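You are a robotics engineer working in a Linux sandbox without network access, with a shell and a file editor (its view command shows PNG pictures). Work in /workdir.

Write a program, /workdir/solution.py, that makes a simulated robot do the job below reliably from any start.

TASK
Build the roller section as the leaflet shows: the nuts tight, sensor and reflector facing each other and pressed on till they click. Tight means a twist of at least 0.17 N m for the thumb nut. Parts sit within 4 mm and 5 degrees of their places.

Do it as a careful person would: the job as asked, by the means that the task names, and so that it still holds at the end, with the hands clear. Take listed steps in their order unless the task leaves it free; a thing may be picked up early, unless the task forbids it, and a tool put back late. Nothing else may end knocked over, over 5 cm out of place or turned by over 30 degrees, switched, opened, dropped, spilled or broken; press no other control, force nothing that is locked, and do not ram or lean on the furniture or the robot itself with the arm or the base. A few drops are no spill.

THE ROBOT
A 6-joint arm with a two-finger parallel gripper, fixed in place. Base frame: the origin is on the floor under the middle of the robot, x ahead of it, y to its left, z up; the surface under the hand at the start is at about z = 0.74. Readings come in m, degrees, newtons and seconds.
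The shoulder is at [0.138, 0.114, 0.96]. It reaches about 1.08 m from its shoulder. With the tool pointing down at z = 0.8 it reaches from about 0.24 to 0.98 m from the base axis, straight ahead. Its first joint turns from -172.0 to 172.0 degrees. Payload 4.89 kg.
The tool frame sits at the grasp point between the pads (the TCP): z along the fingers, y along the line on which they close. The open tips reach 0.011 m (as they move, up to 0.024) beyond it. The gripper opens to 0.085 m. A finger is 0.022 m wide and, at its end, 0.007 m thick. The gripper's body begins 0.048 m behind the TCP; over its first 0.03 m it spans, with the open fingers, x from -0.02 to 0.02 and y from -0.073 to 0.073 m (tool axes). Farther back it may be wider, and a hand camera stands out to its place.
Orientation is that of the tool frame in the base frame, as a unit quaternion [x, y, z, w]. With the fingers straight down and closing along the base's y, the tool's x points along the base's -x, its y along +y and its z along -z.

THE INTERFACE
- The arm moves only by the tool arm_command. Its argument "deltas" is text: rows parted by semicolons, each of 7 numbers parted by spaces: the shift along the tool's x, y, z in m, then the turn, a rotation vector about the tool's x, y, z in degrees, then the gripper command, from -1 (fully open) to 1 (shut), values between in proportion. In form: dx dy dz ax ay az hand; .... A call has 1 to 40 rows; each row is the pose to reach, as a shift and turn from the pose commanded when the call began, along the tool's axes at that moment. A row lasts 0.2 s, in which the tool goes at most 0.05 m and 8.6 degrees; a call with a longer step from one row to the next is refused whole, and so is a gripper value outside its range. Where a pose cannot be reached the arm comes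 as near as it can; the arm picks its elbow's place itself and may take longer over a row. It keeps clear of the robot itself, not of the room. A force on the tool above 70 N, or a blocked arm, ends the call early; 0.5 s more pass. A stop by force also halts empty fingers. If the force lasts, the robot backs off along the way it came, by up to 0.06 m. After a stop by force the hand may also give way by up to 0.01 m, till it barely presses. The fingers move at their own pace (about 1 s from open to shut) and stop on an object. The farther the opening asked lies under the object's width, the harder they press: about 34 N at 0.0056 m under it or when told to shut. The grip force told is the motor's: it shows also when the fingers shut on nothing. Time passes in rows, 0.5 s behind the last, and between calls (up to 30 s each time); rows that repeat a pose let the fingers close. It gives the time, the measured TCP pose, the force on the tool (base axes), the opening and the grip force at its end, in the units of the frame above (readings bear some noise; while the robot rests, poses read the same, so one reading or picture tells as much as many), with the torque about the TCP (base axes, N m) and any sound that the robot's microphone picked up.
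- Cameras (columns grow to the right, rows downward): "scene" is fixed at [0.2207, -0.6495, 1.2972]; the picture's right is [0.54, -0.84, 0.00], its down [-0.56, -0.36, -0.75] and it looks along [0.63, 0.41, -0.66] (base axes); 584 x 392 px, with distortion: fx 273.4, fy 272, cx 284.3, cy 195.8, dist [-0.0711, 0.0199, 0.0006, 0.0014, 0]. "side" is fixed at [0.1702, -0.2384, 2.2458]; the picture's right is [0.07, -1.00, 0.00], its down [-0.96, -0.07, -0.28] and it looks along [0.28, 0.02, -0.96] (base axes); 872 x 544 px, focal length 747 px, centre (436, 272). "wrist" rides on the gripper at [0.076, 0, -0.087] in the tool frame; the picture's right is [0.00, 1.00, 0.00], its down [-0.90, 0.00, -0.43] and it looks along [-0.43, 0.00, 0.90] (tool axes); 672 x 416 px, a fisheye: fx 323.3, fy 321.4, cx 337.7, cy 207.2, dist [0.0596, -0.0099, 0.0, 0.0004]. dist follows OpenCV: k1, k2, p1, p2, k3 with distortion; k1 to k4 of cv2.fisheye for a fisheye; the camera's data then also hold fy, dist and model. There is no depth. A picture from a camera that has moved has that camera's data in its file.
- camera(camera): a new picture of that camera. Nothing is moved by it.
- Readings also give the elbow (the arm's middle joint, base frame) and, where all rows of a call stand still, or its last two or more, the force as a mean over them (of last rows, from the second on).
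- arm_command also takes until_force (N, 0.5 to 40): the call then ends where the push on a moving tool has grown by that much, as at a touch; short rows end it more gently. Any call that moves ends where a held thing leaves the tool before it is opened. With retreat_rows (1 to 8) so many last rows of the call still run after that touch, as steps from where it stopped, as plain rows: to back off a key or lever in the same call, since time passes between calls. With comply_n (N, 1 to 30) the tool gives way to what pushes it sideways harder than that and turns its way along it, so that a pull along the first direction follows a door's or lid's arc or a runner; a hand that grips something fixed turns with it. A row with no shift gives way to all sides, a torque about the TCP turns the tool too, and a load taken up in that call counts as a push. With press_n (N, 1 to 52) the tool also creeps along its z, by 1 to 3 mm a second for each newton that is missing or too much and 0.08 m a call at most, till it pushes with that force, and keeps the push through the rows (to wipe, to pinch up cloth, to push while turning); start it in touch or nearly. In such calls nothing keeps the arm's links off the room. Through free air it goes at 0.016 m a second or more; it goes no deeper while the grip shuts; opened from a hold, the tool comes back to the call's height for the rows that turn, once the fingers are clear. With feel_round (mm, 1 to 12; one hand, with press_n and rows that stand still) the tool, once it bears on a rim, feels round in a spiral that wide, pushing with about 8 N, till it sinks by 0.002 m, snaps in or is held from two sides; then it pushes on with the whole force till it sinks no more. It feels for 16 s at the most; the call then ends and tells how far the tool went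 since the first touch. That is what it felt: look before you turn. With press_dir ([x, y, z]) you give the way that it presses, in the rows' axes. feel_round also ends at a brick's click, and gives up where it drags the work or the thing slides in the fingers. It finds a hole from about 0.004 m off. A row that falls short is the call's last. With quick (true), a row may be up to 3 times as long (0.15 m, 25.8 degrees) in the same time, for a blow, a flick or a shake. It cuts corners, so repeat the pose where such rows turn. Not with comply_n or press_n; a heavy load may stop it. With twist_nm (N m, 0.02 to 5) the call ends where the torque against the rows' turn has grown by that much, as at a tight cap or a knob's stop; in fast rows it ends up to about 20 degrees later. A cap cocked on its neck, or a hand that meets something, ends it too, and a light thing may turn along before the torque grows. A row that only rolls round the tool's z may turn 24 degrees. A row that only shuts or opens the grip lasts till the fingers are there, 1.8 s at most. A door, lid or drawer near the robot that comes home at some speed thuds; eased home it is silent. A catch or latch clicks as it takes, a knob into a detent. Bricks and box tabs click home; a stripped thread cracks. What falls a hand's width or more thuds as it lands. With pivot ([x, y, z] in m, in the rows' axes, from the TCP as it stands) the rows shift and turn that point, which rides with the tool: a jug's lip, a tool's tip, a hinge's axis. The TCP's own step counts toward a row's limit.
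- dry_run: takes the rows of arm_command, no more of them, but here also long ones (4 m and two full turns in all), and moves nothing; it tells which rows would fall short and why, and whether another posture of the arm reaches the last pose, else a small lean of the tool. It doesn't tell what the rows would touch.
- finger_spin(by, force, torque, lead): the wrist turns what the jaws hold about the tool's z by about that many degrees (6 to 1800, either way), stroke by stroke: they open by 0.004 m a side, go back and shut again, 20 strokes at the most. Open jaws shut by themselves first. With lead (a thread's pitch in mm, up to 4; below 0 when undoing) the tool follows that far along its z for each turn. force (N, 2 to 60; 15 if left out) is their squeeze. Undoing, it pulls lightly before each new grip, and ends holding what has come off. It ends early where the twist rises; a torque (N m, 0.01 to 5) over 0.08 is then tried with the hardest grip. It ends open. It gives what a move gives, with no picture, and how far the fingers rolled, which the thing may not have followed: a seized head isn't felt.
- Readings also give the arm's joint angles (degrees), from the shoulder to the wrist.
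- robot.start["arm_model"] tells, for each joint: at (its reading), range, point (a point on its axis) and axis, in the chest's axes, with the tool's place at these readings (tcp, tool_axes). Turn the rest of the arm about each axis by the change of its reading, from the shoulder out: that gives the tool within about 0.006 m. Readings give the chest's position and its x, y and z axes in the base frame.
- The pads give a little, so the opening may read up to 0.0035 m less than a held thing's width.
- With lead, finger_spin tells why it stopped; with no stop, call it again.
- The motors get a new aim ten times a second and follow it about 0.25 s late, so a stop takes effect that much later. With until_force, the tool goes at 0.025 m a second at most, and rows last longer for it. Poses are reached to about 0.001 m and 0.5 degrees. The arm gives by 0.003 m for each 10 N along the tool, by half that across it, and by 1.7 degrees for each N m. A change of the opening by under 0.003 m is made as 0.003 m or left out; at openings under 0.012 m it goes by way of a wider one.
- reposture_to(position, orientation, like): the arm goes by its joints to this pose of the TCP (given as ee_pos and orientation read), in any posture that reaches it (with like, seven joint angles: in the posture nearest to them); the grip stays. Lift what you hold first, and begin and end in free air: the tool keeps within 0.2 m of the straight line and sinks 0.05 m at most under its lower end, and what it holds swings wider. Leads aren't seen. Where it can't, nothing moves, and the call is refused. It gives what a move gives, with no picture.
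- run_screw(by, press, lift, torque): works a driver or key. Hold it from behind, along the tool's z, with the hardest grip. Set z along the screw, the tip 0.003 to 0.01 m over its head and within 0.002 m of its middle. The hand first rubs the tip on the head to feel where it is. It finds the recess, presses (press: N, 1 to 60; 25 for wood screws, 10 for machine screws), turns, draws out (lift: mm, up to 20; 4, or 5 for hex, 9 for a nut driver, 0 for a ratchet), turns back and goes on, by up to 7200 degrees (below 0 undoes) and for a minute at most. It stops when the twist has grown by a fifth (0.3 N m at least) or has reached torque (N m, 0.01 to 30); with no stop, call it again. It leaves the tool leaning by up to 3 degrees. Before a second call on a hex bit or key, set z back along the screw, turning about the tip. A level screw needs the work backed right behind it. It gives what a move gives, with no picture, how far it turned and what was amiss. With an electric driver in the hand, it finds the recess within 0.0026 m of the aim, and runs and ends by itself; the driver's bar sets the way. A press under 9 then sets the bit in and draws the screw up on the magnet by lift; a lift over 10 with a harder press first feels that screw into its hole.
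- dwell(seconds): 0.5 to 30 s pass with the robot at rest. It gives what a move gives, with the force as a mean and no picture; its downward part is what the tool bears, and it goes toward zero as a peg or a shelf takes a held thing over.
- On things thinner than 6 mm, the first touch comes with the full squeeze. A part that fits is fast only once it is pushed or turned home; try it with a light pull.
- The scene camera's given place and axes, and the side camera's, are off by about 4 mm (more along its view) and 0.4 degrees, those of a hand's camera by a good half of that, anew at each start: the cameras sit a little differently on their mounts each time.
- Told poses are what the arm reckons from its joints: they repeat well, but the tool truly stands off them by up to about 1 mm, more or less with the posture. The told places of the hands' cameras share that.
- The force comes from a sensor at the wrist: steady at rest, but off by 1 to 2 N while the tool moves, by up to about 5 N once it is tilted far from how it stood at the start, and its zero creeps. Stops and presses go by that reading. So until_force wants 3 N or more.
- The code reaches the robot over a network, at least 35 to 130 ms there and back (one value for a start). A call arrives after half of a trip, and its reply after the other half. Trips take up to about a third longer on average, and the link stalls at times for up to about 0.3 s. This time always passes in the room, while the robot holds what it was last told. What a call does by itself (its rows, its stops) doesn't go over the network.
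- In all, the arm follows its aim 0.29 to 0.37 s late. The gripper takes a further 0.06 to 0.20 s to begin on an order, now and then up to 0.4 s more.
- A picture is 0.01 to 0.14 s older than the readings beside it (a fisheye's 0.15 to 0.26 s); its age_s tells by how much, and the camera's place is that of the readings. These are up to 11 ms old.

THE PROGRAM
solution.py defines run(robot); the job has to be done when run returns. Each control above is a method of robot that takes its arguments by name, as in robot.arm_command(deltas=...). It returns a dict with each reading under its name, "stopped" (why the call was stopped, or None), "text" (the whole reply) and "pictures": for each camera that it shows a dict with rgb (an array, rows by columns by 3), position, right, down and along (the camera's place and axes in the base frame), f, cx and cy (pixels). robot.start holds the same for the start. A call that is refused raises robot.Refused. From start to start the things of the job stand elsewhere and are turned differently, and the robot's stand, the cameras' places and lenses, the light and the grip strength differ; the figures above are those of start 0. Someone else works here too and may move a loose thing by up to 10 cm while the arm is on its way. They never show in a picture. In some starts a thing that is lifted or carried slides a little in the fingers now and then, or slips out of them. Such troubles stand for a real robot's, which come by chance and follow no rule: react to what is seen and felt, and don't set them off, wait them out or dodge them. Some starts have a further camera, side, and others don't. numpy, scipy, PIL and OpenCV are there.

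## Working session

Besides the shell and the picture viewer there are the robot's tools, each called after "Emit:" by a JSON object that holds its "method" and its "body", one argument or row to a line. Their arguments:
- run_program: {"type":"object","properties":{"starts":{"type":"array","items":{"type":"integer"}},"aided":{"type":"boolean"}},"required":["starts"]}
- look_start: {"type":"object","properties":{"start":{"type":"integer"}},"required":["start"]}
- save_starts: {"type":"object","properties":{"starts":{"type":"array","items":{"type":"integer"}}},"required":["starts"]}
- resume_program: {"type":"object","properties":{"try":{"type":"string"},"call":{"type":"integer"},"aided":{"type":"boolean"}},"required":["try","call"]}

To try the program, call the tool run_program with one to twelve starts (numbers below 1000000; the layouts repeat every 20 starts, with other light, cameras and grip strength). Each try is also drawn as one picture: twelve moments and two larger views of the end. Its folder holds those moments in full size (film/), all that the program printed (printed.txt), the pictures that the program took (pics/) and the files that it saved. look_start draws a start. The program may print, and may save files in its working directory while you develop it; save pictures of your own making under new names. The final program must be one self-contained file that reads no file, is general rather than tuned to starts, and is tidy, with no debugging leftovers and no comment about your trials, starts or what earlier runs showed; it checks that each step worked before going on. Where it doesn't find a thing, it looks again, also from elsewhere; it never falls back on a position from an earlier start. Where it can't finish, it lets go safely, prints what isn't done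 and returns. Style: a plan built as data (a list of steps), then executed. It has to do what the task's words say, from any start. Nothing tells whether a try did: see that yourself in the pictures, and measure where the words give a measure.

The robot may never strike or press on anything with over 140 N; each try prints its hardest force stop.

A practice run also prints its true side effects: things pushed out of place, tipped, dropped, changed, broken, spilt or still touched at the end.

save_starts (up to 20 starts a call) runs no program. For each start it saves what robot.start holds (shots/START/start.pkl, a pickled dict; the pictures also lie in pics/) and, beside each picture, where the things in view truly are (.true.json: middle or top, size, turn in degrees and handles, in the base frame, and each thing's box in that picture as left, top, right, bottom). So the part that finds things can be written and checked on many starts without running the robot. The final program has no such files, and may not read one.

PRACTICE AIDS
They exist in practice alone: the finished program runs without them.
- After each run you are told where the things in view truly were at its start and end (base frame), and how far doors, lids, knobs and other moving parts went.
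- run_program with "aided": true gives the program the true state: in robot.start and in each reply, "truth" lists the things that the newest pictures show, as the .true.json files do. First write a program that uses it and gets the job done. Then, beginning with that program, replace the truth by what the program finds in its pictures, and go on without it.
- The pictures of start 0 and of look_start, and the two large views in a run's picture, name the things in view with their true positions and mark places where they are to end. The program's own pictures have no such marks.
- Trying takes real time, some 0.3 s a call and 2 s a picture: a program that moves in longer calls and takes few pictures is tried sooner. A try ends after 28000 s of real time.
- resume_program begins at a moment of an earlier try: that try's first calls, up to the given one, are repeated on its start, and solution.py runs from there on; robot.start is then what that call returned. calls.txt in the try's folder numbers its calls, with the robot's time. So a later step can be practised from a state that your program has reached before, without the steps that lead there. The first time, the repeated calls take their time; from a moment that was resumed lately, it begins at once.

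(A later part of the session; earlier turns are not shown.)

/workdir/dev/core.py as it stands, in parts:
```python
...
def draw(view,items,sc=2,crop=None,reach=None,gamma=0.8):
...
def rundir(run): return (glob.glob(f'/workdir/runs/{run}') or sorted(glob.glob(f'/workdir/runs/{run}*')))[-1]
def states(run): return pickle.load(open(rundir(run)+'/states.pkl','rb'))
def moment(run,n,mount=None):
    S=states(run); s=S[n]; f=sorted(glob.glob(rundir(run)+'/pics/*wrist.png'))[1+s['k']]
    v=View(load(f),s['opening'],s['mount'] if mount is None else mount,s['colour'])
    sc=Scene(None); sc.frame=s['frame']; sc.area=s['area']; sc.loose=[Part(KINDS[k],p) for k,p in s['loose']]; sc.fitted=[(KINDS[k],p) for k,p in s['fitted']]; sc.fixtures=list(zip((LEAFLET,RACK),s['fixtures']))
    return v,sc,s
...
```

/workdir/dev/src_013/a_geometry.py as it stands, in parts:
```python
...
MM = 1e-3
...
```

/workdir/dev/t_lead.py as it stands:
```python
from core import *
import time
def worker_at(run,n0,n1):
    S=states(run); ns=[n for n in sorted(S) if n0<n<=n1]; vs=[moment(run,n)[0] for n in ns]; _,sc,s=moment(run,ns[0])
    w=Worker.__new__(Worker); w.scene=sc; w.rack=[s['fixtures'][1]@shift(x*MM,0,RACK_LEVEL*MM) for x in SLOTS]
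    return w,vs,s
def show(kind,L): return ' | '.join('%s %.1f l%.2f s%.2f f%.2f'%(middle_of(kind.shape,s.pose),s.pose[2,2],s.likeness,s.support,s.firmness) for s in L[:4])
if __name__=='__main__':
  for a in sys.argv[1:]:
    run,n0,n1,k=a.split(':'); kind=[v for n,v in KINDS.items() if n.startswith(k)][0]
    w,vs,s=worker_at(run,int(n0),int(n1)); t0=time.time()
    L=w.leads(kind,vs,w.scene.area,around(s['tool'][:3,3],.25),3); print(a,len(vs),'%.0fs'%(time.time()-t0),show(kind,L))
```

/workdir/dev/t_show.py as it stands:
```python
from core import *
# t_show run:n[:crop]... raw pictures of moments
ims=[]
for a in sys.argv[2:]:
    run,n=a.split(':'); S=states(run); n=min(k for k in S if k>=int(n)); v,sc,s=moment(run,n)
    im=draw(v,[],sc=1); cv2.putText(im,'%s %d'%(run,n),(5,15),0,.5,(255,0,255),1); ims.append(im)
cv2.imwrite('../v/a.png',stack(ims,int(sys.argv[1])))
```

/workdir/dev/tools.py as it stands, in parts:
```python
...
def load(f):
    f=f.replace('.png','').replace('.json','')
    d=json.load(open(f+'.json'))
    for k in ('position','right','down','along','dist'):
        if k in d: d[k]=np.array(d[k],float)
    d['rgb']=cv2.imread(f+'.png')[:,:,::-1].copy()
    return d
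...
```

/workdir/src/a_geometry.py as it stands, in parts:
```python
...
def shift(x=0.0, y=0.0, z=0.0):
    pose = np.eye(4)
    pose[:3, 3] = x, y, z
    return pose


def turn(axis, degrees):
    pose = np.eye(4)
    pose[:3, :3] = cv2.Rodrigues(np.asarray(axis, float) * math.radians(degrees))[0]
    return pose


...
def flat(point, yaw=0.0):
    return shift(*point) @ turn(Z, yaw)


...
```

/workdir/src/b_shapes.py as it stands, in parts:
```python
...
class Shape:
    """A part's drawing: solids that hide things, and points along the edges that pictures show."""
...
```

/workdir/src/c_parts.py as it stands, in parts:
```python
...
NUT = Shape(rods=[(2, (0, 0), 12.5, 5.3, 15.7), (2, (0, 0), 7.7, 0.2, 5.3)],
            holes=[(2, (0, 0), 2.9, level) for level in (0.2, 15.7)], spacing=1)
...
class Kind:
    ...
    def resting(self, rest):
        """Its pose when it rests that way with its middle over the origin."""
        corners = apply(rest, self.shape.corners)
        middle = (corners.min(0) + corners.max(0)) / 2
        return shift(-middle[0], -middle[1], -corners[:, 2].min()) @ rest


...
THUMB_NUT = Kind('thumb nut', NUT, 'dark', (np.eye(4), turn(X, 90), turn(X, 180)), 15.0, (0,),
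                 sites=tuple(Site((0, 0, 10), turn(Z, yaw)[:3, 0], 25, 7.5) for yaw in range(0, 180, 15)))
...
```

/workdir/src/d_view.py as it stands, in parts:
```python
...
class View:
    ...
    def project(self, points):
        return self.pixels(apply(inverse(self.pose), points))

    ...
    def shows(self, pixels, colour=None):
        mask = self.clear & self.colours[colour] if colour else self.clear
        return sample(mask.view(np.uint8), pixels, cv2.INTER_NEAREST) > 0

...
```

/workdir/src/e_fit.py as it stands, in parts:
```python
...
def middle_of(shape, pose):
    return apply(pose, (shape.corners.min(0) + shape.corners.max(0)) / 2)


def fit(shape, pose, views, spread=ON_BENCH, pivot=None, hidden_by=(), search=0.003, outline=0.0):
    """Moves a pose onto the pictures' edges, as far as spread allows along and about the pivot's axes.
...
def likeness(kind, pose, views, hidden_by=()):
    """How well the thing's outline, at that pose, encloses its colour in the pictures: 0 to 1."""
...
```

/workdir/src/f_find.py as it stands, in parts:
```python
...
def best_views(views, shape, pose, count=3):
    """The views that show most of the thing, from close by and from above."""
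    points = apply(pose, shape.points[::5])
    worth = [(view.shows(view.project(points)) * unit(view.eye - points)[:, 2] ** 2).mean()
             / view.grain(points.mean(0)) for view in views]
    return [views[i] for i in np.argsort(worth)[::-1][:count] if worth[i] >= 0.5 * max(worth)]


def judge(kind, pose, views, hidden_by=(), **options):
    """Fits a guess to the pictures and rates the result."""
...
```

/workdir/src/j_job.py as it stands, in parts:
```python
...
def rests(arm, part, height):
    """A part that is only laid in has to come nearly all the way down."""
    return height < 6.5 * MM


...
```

```bash
cd /workdir && ls runs | tail -8; sed -n '/^ *38[0-9] /,$p' runs/019_start0/trace.txt | cut -c1-220 | head -70
```

```text
017_start3
017_start6
017_start7
018_start6
019_start0
019_start13
019_start2
019_start9
382    >  {'until_force': 8} t 915.5 [0.574, -0.4332, 0.7666] F (0.1 -1.3 0.3) T (0.19 0.02 -0.01) o 0.0403 ()
383 between thumb nut [0.1435 0.1243 0.0435] 0.000457 0.952 0.7 0.611
384 shut 0.0245
385    >  {'until_force': 9} t 919.9 [0.5735, -0.4328, 0.8063] F (0.1 -1 -0.5) T (0.16 0.02 -0.05) o 0.0245 ()
386    >  {} t 922.3 [0.6001, -0.314, 0.8662] F (0.9 -1.5 -0.6) T (0.24 0.13 -0.03) o 0.0365 (heard: thud)
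387 DROPPED thumb nut [0.6001 -0.314 0.8662] 0
387 SETBACK DROPPED thumb nut
387 STEP thumb nut 3
407 frame again 0.726
407 sightings thumb nut (([0.5687 -0.3563 0.7478] 1 0.99 0.82 0.81) ([0.503 -0.625 0.7478] 1 0.97 0.81 0.78))
407 sightings sensor (([0.833 -0.6126 0.7536] -0 0.96 0.73 0.68) ([0.833 -0.6126 0.7536] -0 0.96 0.73 0.68))
407 sightings reflector (([0.4671 -0.5043 0.7506] -0.1 0.98 0.66 0.6))
409 judged thumb nut [-1.21 1.063 -0.0129] 0.939 0.751 0.752
409 grip thumb nut 0.000582 0 0.025 [0.5675 -0.3553 0.7664]
412    >  {'until_force': 8} t 986.3 [0.5679, -0.3553, 0.7661] F (0.4 -1.2 0) T (0.16 0.08 -0.02) o 0.0401 ()
413 between thumb nut [-0.86 1.59 -0.03] 0.000472 0.939 0.597 0.556
414 shut 0.0245
415    >  {'until_force': 9} t 990.6 [0.5676, -0.3552, 0.8065] F (0.8 -1.2 -0.9) T (0.16 0.15 -0.03) o 0.0245 ()
417 held thumb nut [0.4745 0.4433 0.0602 0.1349 -0.3361 -0] 0.445 0.358 [-1.64 0.73 3.76 -0.17 7.5 0] 0.615 0.44 SLID
417    true thumb nut [-2.11 0 -0.95] tilt 179 mine [-1.62 0.73 3.76]
417 frame [-0.2154 0.2085 0.0431 -0.5411 -0.4929 0.9428] 0.742 0.741
420    >  {'until_force': 5} t 1001.0 [0.6606, -0.028, 0.8249] F (0.5 -1.6 -0.1) T (0.22 0.09 -0.03) o 0.0245 ()
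420 touch thumb nut [0.06 0.15 -3.75]
422    >  {'until_force': 5} t 1004.4 [0.6612, -0.027, 0.8283] F (0.6 -1.1 -0.5) T (0.16 0.12 -0.01) o 0.0245 ()
423    >  {'press_n': 8, 'feel_round': 4} t 1011.4 [0.6595, -0.0283, 0.8188] F (0.8 -1 1.2) T (0.14 0.23 -0.02) o 0.0245 (the tool went since the first touch: [-0.0014, -0.0012, 0.0] stopped in row 2: it sank and bears a
424    >  {'press_n': 1} t 1012.9 [0.66, -0.028, 0.8188] F (1.1 -0.9 2.6) T (0.16 0.22 -0.02) o 0.0245 ()
426    >  {'until_force': 5} t 1016.3 [0.6612, -0.0277, 0.822] F (0.5 -2 -0.2) T (0.3 0.07 -0.05) o 0.0245 ()
427    >  {'until_force': 7} t 1017.8 [0.6613, -0.0277, 0.829] F (0.8 -1.7 -0.3) T (0.25 0.13 -0.03) o 0.0245 ()
427 NOT TAKEN
429 held thumb nut [-0.3673 0.0197 -0.0163 -0.0598 1.133 0.0003] 0.604 0.392 [-0.3673 0.0197 -0.0163 -0.0598 1.133 0.0003] 0.604 0.392 
429    true thumb nut [-0.71 -0.75 -3.99] tilt 180 mine [-0.36 0.0201 -0.0145]
429 frame [-0.6932 -0.4403 0.0695 -0.3166 -0.3802 -1.3] 0.807 0.775
435    >  {'until_force': 5} t 1032.0 [0.6592, -0.0285, 0.8243] F (0.4 -1.7 0) T (0.27 0.03 -0.01) o 0.0245 ()
435 touch thumb nut [-0.25 -0.02 -4.4]
437    >  {'until_force': 5} t 1035.4 [0.6595, -0.0275, 0.8286] F (1.2 -1.6 -0.5) T (0.22 0.2 -0.02) o 0.0245 ()
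438    >  {'press_n': 8, 'feel_round': 4} t 1041.8 [0.6588, -0.0287, 0.819] F (0 -0.9 0.2) T (0.16 0.16 -0.02) o 0.0245 (the tool went since the first touch: [-0.0006, -0.0012, 0.0001] stopped in row 2: it sank and bears
439    >  {'press_n': 1} t 1043.3 [0.6588, -0.0286, 0.819] F (0.4 -0.9 2.5) T (0.14 0.18 -0.02) o 0.0245 ()
441    >  {'until_force': 5} t 1046.7 [0.6602, -0.0276, 0.8218] F (-0.5 -2.2 -0.7) T (0.3 0.1 -0.01) o 0.0245 ()
442    >  {'until_force': 7} t 1048.2 [0.6605, -0.0276, 0.8285] F (0.7 -1.2 0) T (0.17 0.11 -0.03) o 0.0245 ()
442 NOT TAKEN
444 held thumb nut [-0.2636 0.0332 -0.0651 0.0932 1.49 -0.0012] 0.622 0.445 [-0.2636 0.0332 -0.0651 0.0932 1.49 -0.0012] 0.622 0.445 
444    true thumb nut [-0.42 -0.96 -4.37] tilt 180 mine [-0.2541 0.0326 -0.0621]
444 frame [-0.79 -0.37 0.07 -0.05 -0.31 1.93] 0.759 0.664
447    >  {'until_force': 5} t 1058.5 [0.6586, -0.0291, 0.8248] F (-0.4 -1.3 0.6) T (0.2 -0.06 0.02) o 0.0245 ()
447 touch thumb nut [0.24 -0.3 -3.9]
449    >  {'until_force': 5} t 1061.9 [0.6591, -0.0269, 0.8283] F (0.5 -1.2 -0.1) T (0.18 0.08 -0.01) o 0.0245 ()
450    >  {'press_n': 8, 'feel_round': 4} t 1069.0 [0.6583, -0.029, 0.819] F (0.8 -1.7 0.9) T (0.2 0.14 -0.01) o 0.0245 (the tool went since the first touch: [-0.0005, -0.0016, 0.0001] stopped in row 2: it sank and bears
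451    >  {'press_n': 1} t 1070.5 [0.6583, -0.0288, 0.819] F (0.5 -1.4 2.9) T (0.19 0.13 -0.01) o 0.0245 ()
453    >  {'until_force': 5} t 1073.8 [0.6599, -0.0281, 0.8215] F (0.5 -1.7 0.3) T (0.25 0.08 -0.03) o 0.0245 ()
454    >  {'until_force': 7} t 1075.3 [0.6598, -0.028, 0.8288] F (0.5 -1.6 -0.3) T (0.22 0.08 -0.02) o 0.0245 ()
454 NOT TAKEN
454 SETBACK the thumb nut does not go onto its seat
454 STEP thumb nut 3
455    >  {'until_force': 6} t 1077.2 [0.66, -0.0281, 0.849] F (0.4 -1.5 -0.5) T (0.22 0.06 -0.03) o 0.0245 ()
457 held thumb nut [0.6831 -0.048 -0.0175 0.1228 0.7125 -0.0013] 0.601 0.356 [0.6831 -0.048 -0.0175 0.1228 0.7125 -0.0013] 0.601 0.356 
457    true thumb nut [-0.32 -1.25 -3.91] tilt 180 mine [0.6876 -0.0488 -0.0158]
459    >  {'until_force': 4} t 1088.8 [0.5663, -0.3545, 0.7659] F (1.1 -2.2 1.1) T (0.29 0.14 -0.01) o 0.0245 (stopped in row 20 (touch))
459 put down [0.56 0.02 -4.1]
481 frame again 0.68
481 sightings thumb nut (([0.502 -0.6247 0.7478] 1 0.95 0.76 0.69) ([0.5679 -0.3552 0.748] -1 0.96 0.62 0.58))
481 sightings sensor (([0.8331 -0.6127 0.7534] 0 0.97 0.78 0.75) ([0.8331 -0.6127 0.7534] 0 0.97 0.78 0.75))
481 sightings reflector ()
481 sightings reflector (([0.467 -0.5044 0.7506] -0.1 0.98 0.58 0.56) ([0.4712 -0.5072 0.7859] 1 0.66 0.33 0.3) ([0.4884 -0.5271 0.7859] 1 0.74 0.25 0.18))
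483 judged thumb nut [-1.063 -0.1154 0.0444] 0.811 0.641 0.625
483 grip thumb nut 30 0 0.025 [0.5797 -0.3553 0.7682]
492    >  {'until_force': 8} t 1177.4 [0.5799, -0.3552, 0.7683] F (-0.3 -5.2 -0.7) T (0.61 0.04 -0.4) o 0.0401 ()
493 between thumb nut [-1.162 0.7013 -0.0272] 0.00141 0.794 0.454 0.369
494 shut 0.0247
495    >  {'until_force': 9} t 1181.7 [0.58, -0.3552, 0.8086] F (-0.8 -4.9 -2.3) T (0.6 0.08 -0.39) o 0.0247 ()
497 held thumb nut [-0.0003 -0.3181 0.0098 0.0433 -1.08 -0.025] 0.429 0.296 [3.01 0.27 -5.81 -0.19 126.3 0.13] 0.592 0.396 SLID
```

```bash
cd /workdir && grep -h "SETBACK" runs/01[2-8]*/trace.txt | sed 's/^ *[0-9]* //' | sort | uniq -c | sort -rn
```

```text
     12 SETBACK there is no free way for the hand
      8 SETBACK the part slipped out of the fingers
      6 SETBACK the thumb nut has been moved
      4 SETBACK the thumb nut does not go onto its seat
      3 SETBACK the fingers did not shut squarely on the sensor
      2 SETBACK the hand cannot get at the brake roller
      2 SETBACK the frame is no longer where it was
      1 SETBACK the thumb nut looks different each time
```

```bash
cd /workdir && export OMP_NUM_THREADS=1 && cat > dev/t_ud.py <<'E'
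from core import *
run='019_start0'; S=states(run); ims=[]
for n in (409,413,483,493):
    v,sc,s=moment(run,n)
    p=(0.5679,-0.3552,0.74)
    row=[]
    for rest in (THUMB_NUT.rests[0],THUMB_NUT.rests[2]):
        seen=judge(THUMB_NUT,flat(p)@THUMB_NUT.resting(rest),[v])
        print(n,rest[2,2],middle_of(NUT,seen.pose),'l%.2f s%.2f f%.2f'%(seen.likeness,seen.support,seen.firmness))
        row.append(draw(v,[(NUT,seen.pose)],sc=3,crop=60,gamma=0.6))
    c=np.clip(v.project(np.array(p)+.008*Z),60,np.array([672,416])-60).astype(int)
    row.append(draw(v,[],sc=3,crop=(c[0]-60,c[1]-60,c[0]+60,c[1]+60),gamma=0.6))
    ims.append(np.vstack(row))
cv2.imwrite('/workdir/v/a.png',np.hstack(ims))
E
cd dev && python3 t_ud.py
```

```text
409 1.0 [ 0.5676 -0.3553  0.7477] l0.99 s0.75 f0.75
409 -1.0 [ 0.5691 -0.3567  0.7478] l0.99 s0.75 f0.75
413 1.0 [ 0.5668 -0.3537  0.7477] l0.99 s0.59 f0.54
413 -1.0 [ 0.5692 -0.3563  0.7478] l0.98 s0.65 f0.61
483 1.0 [ 0.5727 -0.3552  0.7477] l0.98 s0.65 f0.64
483 -1.0 [ 0.5668 -0.3553  0.7478] l0.98 s0.63 f0.61
493 1.0 [ 0.5722 -0.3552  0.7478] l0.83 s0.37 f0.34
493 -1.0 [ 0.5667 -0.3549  0.7479] l0.86 s0.49 f0.48
```

View /workdir/v/a.png

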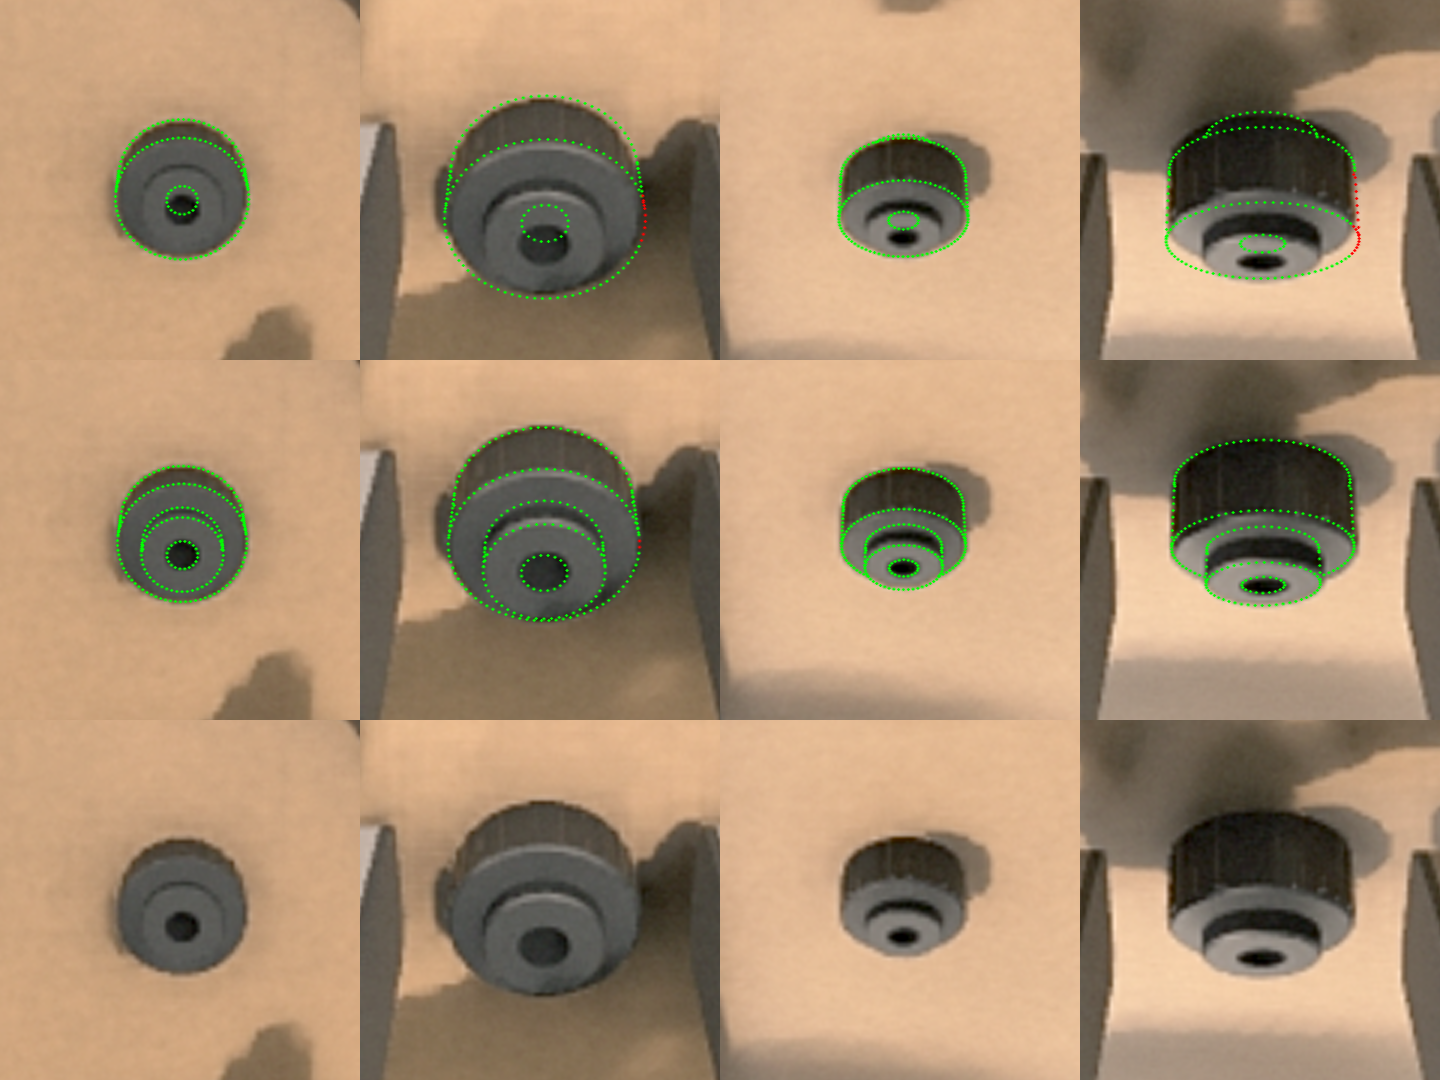

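```bash
cd /workdir && export OMP_NUM_THREADS=1 && cat > dev/t_ud.py <<'E'
from core import *
run='019_start0'; S=states(run); ims=[]
p=(0.5679,-0.3552,0.74)
def test(ns):
  vs=[moment(run,n)[0] for n in ns]
  for rest in (THUMB_NUT.rests[0],THUMB_NUT.rests[2]):
    r=fit(NUT,flat(p)@THUMB_NUT.resting(rest),vs)
    print(ns,rest[2,2],middle_of(NUT,r.pose),'l%.2f s%.2f f%.2f'%(likeness(THUMB_NUT,r.pose,vs),r.support,r.firmness))
test((409,413))
test((483,493))
ns=[n for n in sorted(S) if 387<n<=407]
vs=[moment(run,n)[0] for n in ns]
pose=flat(p)
for n,v in zip(ns,vs): print(n,v.eye-p, v.shows(v.project(np.array([p]))), any(v is b for b in best_views(vs,NUT,pose)))
test(ns[:3]); test(ns)
# dimensions
vs=[moment(run,n)[0] for n in (409,413)]
for rc in (7.3,7.5,7.7):
  for h in (5,5.3,5.7,6):
    for top in (15.7,16):
      sh=Shape(rods=[(2,(0,0),12.5,h,top),(2,(0,0),rc,0.2,h)],holes=[(2,(0,0),2.9,l) for l in (0.2,top)],spacing=1)
      r=fit(sh,flat(p)@shift(z=top*MM)@turn(X,180),vs); print(rc,h,top,'%.2f'%r.support)
E
cd dev && python3 t_ud.py
```

```text
(409, 413) 1.0 [ 0.5676 -0.3551  0.7477] l0.98 s0.51 f0.51
(409, 413) -1.0 [ 0.5692 -0.3566  0.7477] l0.98 s0.68 f0.65
(483, 493) 1.0 [ 0.5726 -0.3552  0.7477] l0.88 s0.54 f0.56
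(483, 493) -1.0 [ 0.5667 -0.3552  0.7479] l0.90 s0.55 f0.55
391 [0.0363 0.0857 0.2796] [ True] True
393 [-0.0069  0.0597  0.2802] [ True] True
395 [0.0019 0.0107 0.2793] [ True] True
397 [0.0527 0.5736 0.4498] [ True] False
399 [0.0528 0.2732 0.4492] [ True] False
401 [-0.1293 -0.0447  0.4495] [ True] False
403 [ 0.0324 -0.0965  0.4496] [ True] False
405 [ 0.093  -0.0663  0.4498] [False] False
407 [0.0938 0.2731 0.4495] [False] False
[391, 393, 395] 1.0 [ 0.5688 -0.3562  0.7476] l0.98 s0.72 f0.67
[391, 393, 395] -1.0 [ 0.5687 -0.3567  0.7478] l0.99 s0.70 f0.68
[391, 393, 395, 397, 399, 401, 403, 405, 407] 1.0 [ 0.5688 -0.3563  0.7473] l0.98 s0.63 f0.59
[391, 393, 395, 397, 399, 401, 403, 405, 407] -1.0 [ 0.5687 -0.3567  0.7479] l0.99 s0.69 f0.66
7.3 5 15.7 0.71
7.3 5 16 0.70
7.3 5.3 15.7 0.70
7.3 5.3 16 0.71
7.3 5.7 15.7 0.68
7.3 5.7 16 0.68
7.3 6 15.7 0.63
7.3 6 16 0.65
7.5 5 15.7 0.72
7.5 5 16 0.71
7.5 5.3 15.7 0.70
7.5 5.3 16 0.71
7.5 5.7 15.7 0.67
7.5 5.7 16 0.68
7.5 6 15.7 0.62
7.5 6 16 0.63
7.7 5 15.7 0.70
7.7 5 16 0.69
7.7 5.3 15.7 0.68
7.7 5.3 16 0.69
7.7 5.7 15.7 0.66
7.7 5.7 16 0.67
7.7 6 15.7 0.62
7.7 6 16 0.63
```

```bash
cd /workdir && sed -n '/^ *497 /,$p' runs/019_start0/trace.txt | cut -c1-200 | grep -v "   >" | head -60; for r in 0 2 9 13; do echo == $r; grep -E "DROPPED|SETBACK" runs/019_start$r/trace.txt | grep -v "SETBACK DROPPED" | cut -c1-100; done
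```

```text
497 held thumb nut [-0.0003 -0.3181 0.0098 0.0433 -1.08 -0.025] 0.429 0.296 [3.01 0.27 -5.81 -0.19 126.3 0.13] 0.592 0.396 SLID
497    true thumb nut [0.4492 0.5441 -0.2021] tilt 90 mine [4.03 0.27 -5.74]
499 put down [0.25 0.26 6.96]
503 judged thumb nut [-0.1091 0.7219 -0.0011] 0.277 0.114 0.111
503 found [3.6 -10.36 0.01] [0 1 -0] 0.641 0.66
505 judged thumb nut [0.081 -0.0953 0.0116] 0.599 0.721 0.68
505 SETBACK the thumb nut is no longer where it was
507 STEP tightening nut 3
507 STEP thumb nut 4
509 judged thumb nut [0.6745 0.2577 0.0282] 0.966 0.801 0.82
509 grip thumb nut 0.000561 0 0.025 [0.5027 -0.6245 0.7664]
513 between thumb nut [0.2572 -0.0364 0.0143] 0.00136 0.981 0.711 0.654
514 shut 0.0247
517 held thumb nut [-0.5 0.74 0.13 0.05 1.97 0] 0.698 0.611 [-0.5 0.74 0.13 0.05 1.97 0] 0.698 0.611 
517    true thumb nut [-0.7815 -0.3647 0.5521] tilt 0 mine [-0.4982 0.7408 0.1287]
517 frame [-0.2299 -0.7566 -0.1768 -0.1029 -0.2792 1.397] 0.766 0.716
519 touch thumb nut [0.0478 0.1549 0.5494]
524 frame [-0.4819 -0.1172 0.2942 0.1459 0.6064 -0.5283] 0.852 0.748
524 seated thumb nut [-0.18 -0.08 -0.1 -2.91 1.98 -0] 0.93 0.695 0.669
524 STEP tightening nut 4
524 STEP sensor
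526 judged sensor [0.6573 0.3749 -0.2088] 0.997 0.64 0.552
526 grip sensor 30 0 0.0196 [0.7997 -0.6326 0.7858]
530 between sensor [0.9606 -0.0907 -0.0053] 0.711 0.976 0.63 0.611
531 shut 0.0199
534 DROPPED sensor [0.6268 -0.4947 0.8181] 0
534 SETBACK DROPPED sensor
534 STEP sensor
554 frame again 0.729
554 sightings thumb nut (([0.5378 -0.4007 0.7525] 0 0.84 0.65 0.63))
554 sightings sensor (([0.6838 -0.5174 0.7535] -0 0.98 0.67 0.62))
554 sightings reflector (([0.4668 -0.5042 0.7507] -0.1 0.99 0.69 0.67))
556 judged sensor [-0.1519 0.6717 -0.021] 0.976 0.725 0.697
556 grip sensor 45 0 0.03 [0.6785 -0.4791 0.7664]
564 between sensor [-0.2347 0.2934 0.2428] 0.537 0.986 0.661 0.651
565 shut 0.03
568 held sensor [0.08 0.11 0.88 2.1 -6.72 -2.24] 0.695 0.631 [0.08 0.11 0.88 2.1 -6.72 -2.24] 0.695 0.631 
568    true beam sensor [0.2574 0.0679 -0.3328] tilt 0 mine [-0.0537 0.024 0.9972]
570 put down [0.0643 0.08 -0.0169]
574 judged sensor [0.1242 -0.5965 0.0124] 0.972 0.647 0.6
574 grip sensor 0.00491 0 0.03 [0.6251 -0.4506 0.8246]
578 between sensor [-0.1973 0.0418 -0.2335] 0.324 0.992 0.596 0.569
579 shut 0.03
582 held sensor [-1.05 0.73 0.63 -1.06 -3.68 -0.21] 0.648 0.602 [-1.05 0.73 0.63 -1.06 -3.68 -0.21] 0.648 0.602 
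582    true beam sensor [-0.9774 0.1886 0.4577] tilt 0 mine [-1.141 0.7574 0.6253]
582 frame [0.1613 -0.1111 -0.0653 -0.1661 -0.2327 0.3437] 0.782 0.788
586 touch sensor [0.0374 0.1367 1.134]
587 pressed [-2.42 0.16 19.47] snap
591 frame [0.0566 0.2176 0.0162 -0.8387 -0.1253 -0.5411] 0.776 0.733
591 seated sensor [0.34 0.08 -0.86 -7.55 -2.4 -2.48] 0.974 0.578 0.532
591 STEP reflector
593 judged reflector [0.439 0.3987 -0.0244] 0.977 0.685 0.629
593 grip reflector 53 0 0.0395 [0.434 -0.4723 0.7643]
599 between reflector [-0.2413 0.0276 -0.2476] 0.105 0.973 0.703 0.659
600 shut 0.0401
603 DROPPED reflector [0.4576 -0.4884 0.8512] 0
603 SETBACK DROPPED reflector
603 STEP reflector
623 frame again 0.746
623 sightings thumb nut ()
== 0
100 DROPPED steel roller [0.5753 0.1164 0.8564] 0
120 SETBACK there is no steel roller in sight
142 SETBACK the steel roller is no longer where it was
173 SETBACK the steel roller is no longer where it was
193 SETBACK the hand cannot get at the steel roller
207 DROPPED side guide [0.6287 -0.3285 0.8532] 0
316 SETBACK the part slipped out of the fingers
350 DROPPED thumb nut [0.5995 -0.4439 0.8031] 0
387 DROPPED thumb nut [0.6001 -0.314 0.8662] 0
454 SETBACK the thumb nut does not go onto its seat
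505 SETBACK the thumb nut is no longer where it was
534 DROPPED sensor [0.6268 -0.4947 0.8181] 0
603 DROPPED reflector [0.4576 -0.4884 0.8512] 0
623 SETBACK there is no reflector in sight
643 SETBACK there is no reflector in sight
663 SETBACK there is no reflector in sight
683 SETBACK there is no reflector in sight
== 2
 32 DROPPED brake roller [0.6714 0.1658 0.8373] 0
 82 DROPPED steel roller [0.7016 0.1319 0.836] 0
160 SETBACK there is no steel roller in sight
184 SETBACK the steel roller is no longer where it was
204 SETBACK the hand cannot get at the steel roller
226 SETBACK the steel roller is no longer where it was
291 DROPPED side guide [0.7702 -0.2148 0.8734] 0
366 DROPPED thumb nut [0.6736 -0.2228 0.8662] 0
470 DROPPED thumb nut [0.6977 -0.4385 0.817] 0
496 SETBACK the thumb nut has been moved
565 DROPPED sensor [0.7173 -0.3485 0.8323] 0
629 DROPPED reflector [0.6337 -0.4727 0.799] 0
== 9
110 DROPPED steel roller [0.5181 0.2189 0.8552] 0
132 SETBACK the steel roller is no longer where it was
152 SETBACK there is no steel roller in sight
172 SETBACK there is no steel roller in sight
207 SETBACK the fingers did not shut squarely on the steel roller
219 DROPPED side guide [0.5861 -0.2453 0.8528] 0
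368 DROPPED thumb nut [0.6086 -0.3064 0.8426] 0
398 DROPPED thumb nut [0.6751 -0.1909 0.8403] 0
504 DROPPED sensor [0.5558 -0.3995 0.8388] 0
551 SETBACK the part slipped out of the fingers
600 DROPPED reflector [0.3692 -0.4291 0.8418] 0
620 SETBACK there is no reflector in sight
640 SETBACK there is no reflector in sight
660 SETBACK there is no reflector in sight
680 SETBACK there is no reflector in sight
== 13
 87 DROPPED steel roller [0.6782 0.0974 0.8565] 0
109 SETBACK the steel roller is no longer where it was
161 SETBACK the steel roller does not sit in its place
164 SETBACK there is no steel roller in sight
184 SETBACK there is no steel roller in sight
206 SETBACK the steel roller is no longer where it was
291 DROPPED side guide [0.7371 -0.3526 0.8729] 0
349 SETBACK the part slipped out of the fingers
410 DROPPED thumb nut [0.8136 -0.4453 0.818] 0
455 DROPPED thumb nut [0.6069 -0.2358 0.86] 0
510 SETBACK the hand cannot get at the thumb nut
532 SETBACK the hand cannot get at the thumb nut
585 SETBACK there is no thumb nut in sight
607 SETBACK there is no thumb nut in sight
627 SETBACK there is no thumb nut in sight
656 SETBACK there is no thumb nut in sight
676 SETBACK the hand cannot get at the thumb nut
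703 DROPPED sensor [0.5671 -0.5391 0.8338] 0
790 SETBACK the reflector is no longer where it was
835 DROPPED reflector [0.6542 -0.4353 0.8478] 0
```

```bash
cd /workdir && export OMP_NUM_THREADS=1 && ls runs/019_start0 | grep -v sk_; sed -n '/^ *603 /,$p' runs/019_start0/trace.txt | cut -c1-220 | head -14;  sed -n '/^ *600 DROP/,$p' runs/019_start9/trace.txt | cut -c1-220 | head -12; cd dev; python3 t_lead.py 019_start0:603:623:refl 019_start9:600:620:refl
```

```text
calls.txt
film
film.png
log.pkl
pics
printed.txt
solution.py
start.pkl
states.pkl
trace.txt
603    >  {} t 1415.6 [0.4576, -0.4884, 0.8512] F (1.9 -1.8 0.1) T (0.25 0.29 -0.11) o 0 (heard: thud)
603 DROPPED reflector [0.4576 -0.4884 0.8512] 0
603 SETBACK DROPPED reflector
603 STEP reflector
623 frame again 0.746
623 sightings thumb nut ()
623 sightings thumb nut (([0.5381 -0.4003 0.7512] 0.1 0.92 0.67 0.64) ([0.5378 -0.4002 0.7525] 0 0.93 0.54 0.52) ([0.5404 -0.3996 0.7446] 1 0.82 0.51 0.46))
623 sightings reflector ()
623 sightings reflector ()
623 SETBACK there is no reflector in sight
623 STEP reflector
643 frame again 0.74
643 sightings thumb nut (([0.5378 -0.4007 0.7525] 0 0.91 0.67 0.65))
643 sightings reflector ()
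600 DROPPED reflector [0.3692 -0.4291 0.8418] 0
600 SETBACK DROPPED reflector
600 STEP reflector
620 frame again 0.801
620 sightings reflector ()
620 sightings reflector ()
620 SETBACK there is no reflector in sight
620 STEP reflector
640 frame again 0.709
640 sightings reflector ()
640 sightings reflector ()
640 SETBACK there is no reflector in sight
019_start0:603:623:refl 9 6s 
019_start9:600:620:refl 9 7s 
```

```bash
cd /workdir && export OMP_NUM_THREADS=1 && cd dev && python3 - <<'E'
from core import *
for run,n0,n1 in (('019_start0',603,623),('019_start9',600,620)):
    S=states(run); print([n for n in sorted(S) if n0<n<=n1], S[max(S)]['area'])
    L=pickle.load(open(rundir(run)+'/log.pkl','rb'))
    for n,name,kw,r in L:
        if n0-5<n<=n1+2 and r.get('truth'):
            for t in r['truth']:
                if t['name']=='reflector': print(n,t['centre'],t['tilt'])
E
python3 t_show.py 3 019_start0:607 019_start0:609 019_start0:617 019_start9:604 019_start9:606 019_start9:614
```

```text
[607, 609, 611, 613, 615, 617, 619, 621, 623] [[ 0.385 -0.84 ]
 [ 1.17   0.55 ]]
599 [0.467, -0.505, 0.751] 96
600 [0.467, -0.505, 0.751] 96
601 [0.467, -0.505, 0.79] 96
602 [0.404, -0.531, 0.056] 70
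603 [0.517, -0.571, 0.011] 96
604 [0.517, -0.571, 0.011] 96
605 [0.517, -0.571, 0.011] 96
606 [0.517, -0.571, 0.011] 96
607 [0.517, -0.571, 0.011] 96
608 [0.517, -0.571, 0.011] 96
609 [0.517, -0.571, 0.011] 96
610 [0.517, -0.571, 0.011] 96
611 [0.517, -0.571, 0.011] 96
612 [0.517, -0.571, 0.011] 96
613 [0.517, -0.571, 0.011] 96
614 [0.517, -0.571, 0.011] 96
615 [0.517, -0.571, 0.011] 96
616 [0.517, -0.571, 0.011] 96
617 [0.517, -0.571, 0.011] 96
618 [0.517, -0.571, 0.011] 96
619 [0.517, -0.571, 0.011] 96
620 [0.517, -0.571, 0.011] 96
621 [0.517, -0.571, 0.011] 96
622 [0.517, -0.571, 0.011] 96
623 [0.517, -0.571, 0.011] 96
624 [0.517, -0.571, 0.011] 96
625 [0.517, -0.571, 0.011] 96
[604, 606, 608, 610, 612, 614, 616, 618, 620] [[ 0.335 -0.74 ]
 [ 1.115  0.65 ]]
596 [0.346, -0.418, 0.751] 96
597 [0.346, -0.418, 0.751] 96
598 [0.346, -0.418, 0.791] 96
599 [0.362, -0.606, 0.121] 18
600 [0.318, -0.541, 0.02] 88
601 [0.318, -0.541, 0.02] 88
602 [0.318, -0.541, 0.02] 88
603 [0.318, -0.541, 0.02] 88
604 [0.318, -0.541, 0.02] 88
605 [0.318, -0.541, 0.02] 88
606 [0.318, -0.541, 0.02] 88
607 [0.318, -0.541, 0.02] 88
608 [0.318, -0.541, 0.02] 88
609 [0.318, -0.541, 0.02] 88
610 [0.318, -0.541, 0.02] 88
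611 [0.318, -0.541, 0.02] 88
612 [0.318, -0.541, 0.02] 88
613 [0.318, -0.541, 0.02] 88
614 [0.318, -0.541, 0.02] 88
615 [0.318, -0.541, 0.02] 88
616 [0.318, -0.541, 0.02] 88
617 [0.318, -0.541, 0.02] 88
618 [0.318, -0.541, 0.02] 88
619 [0.318, -0.541, 0.02] 88
620 [0.318, -0.541, 0.02] 88
621 [0.318, -0.541, 0.02] 88
622 [0.318, -0.541, 0.02] 88
```

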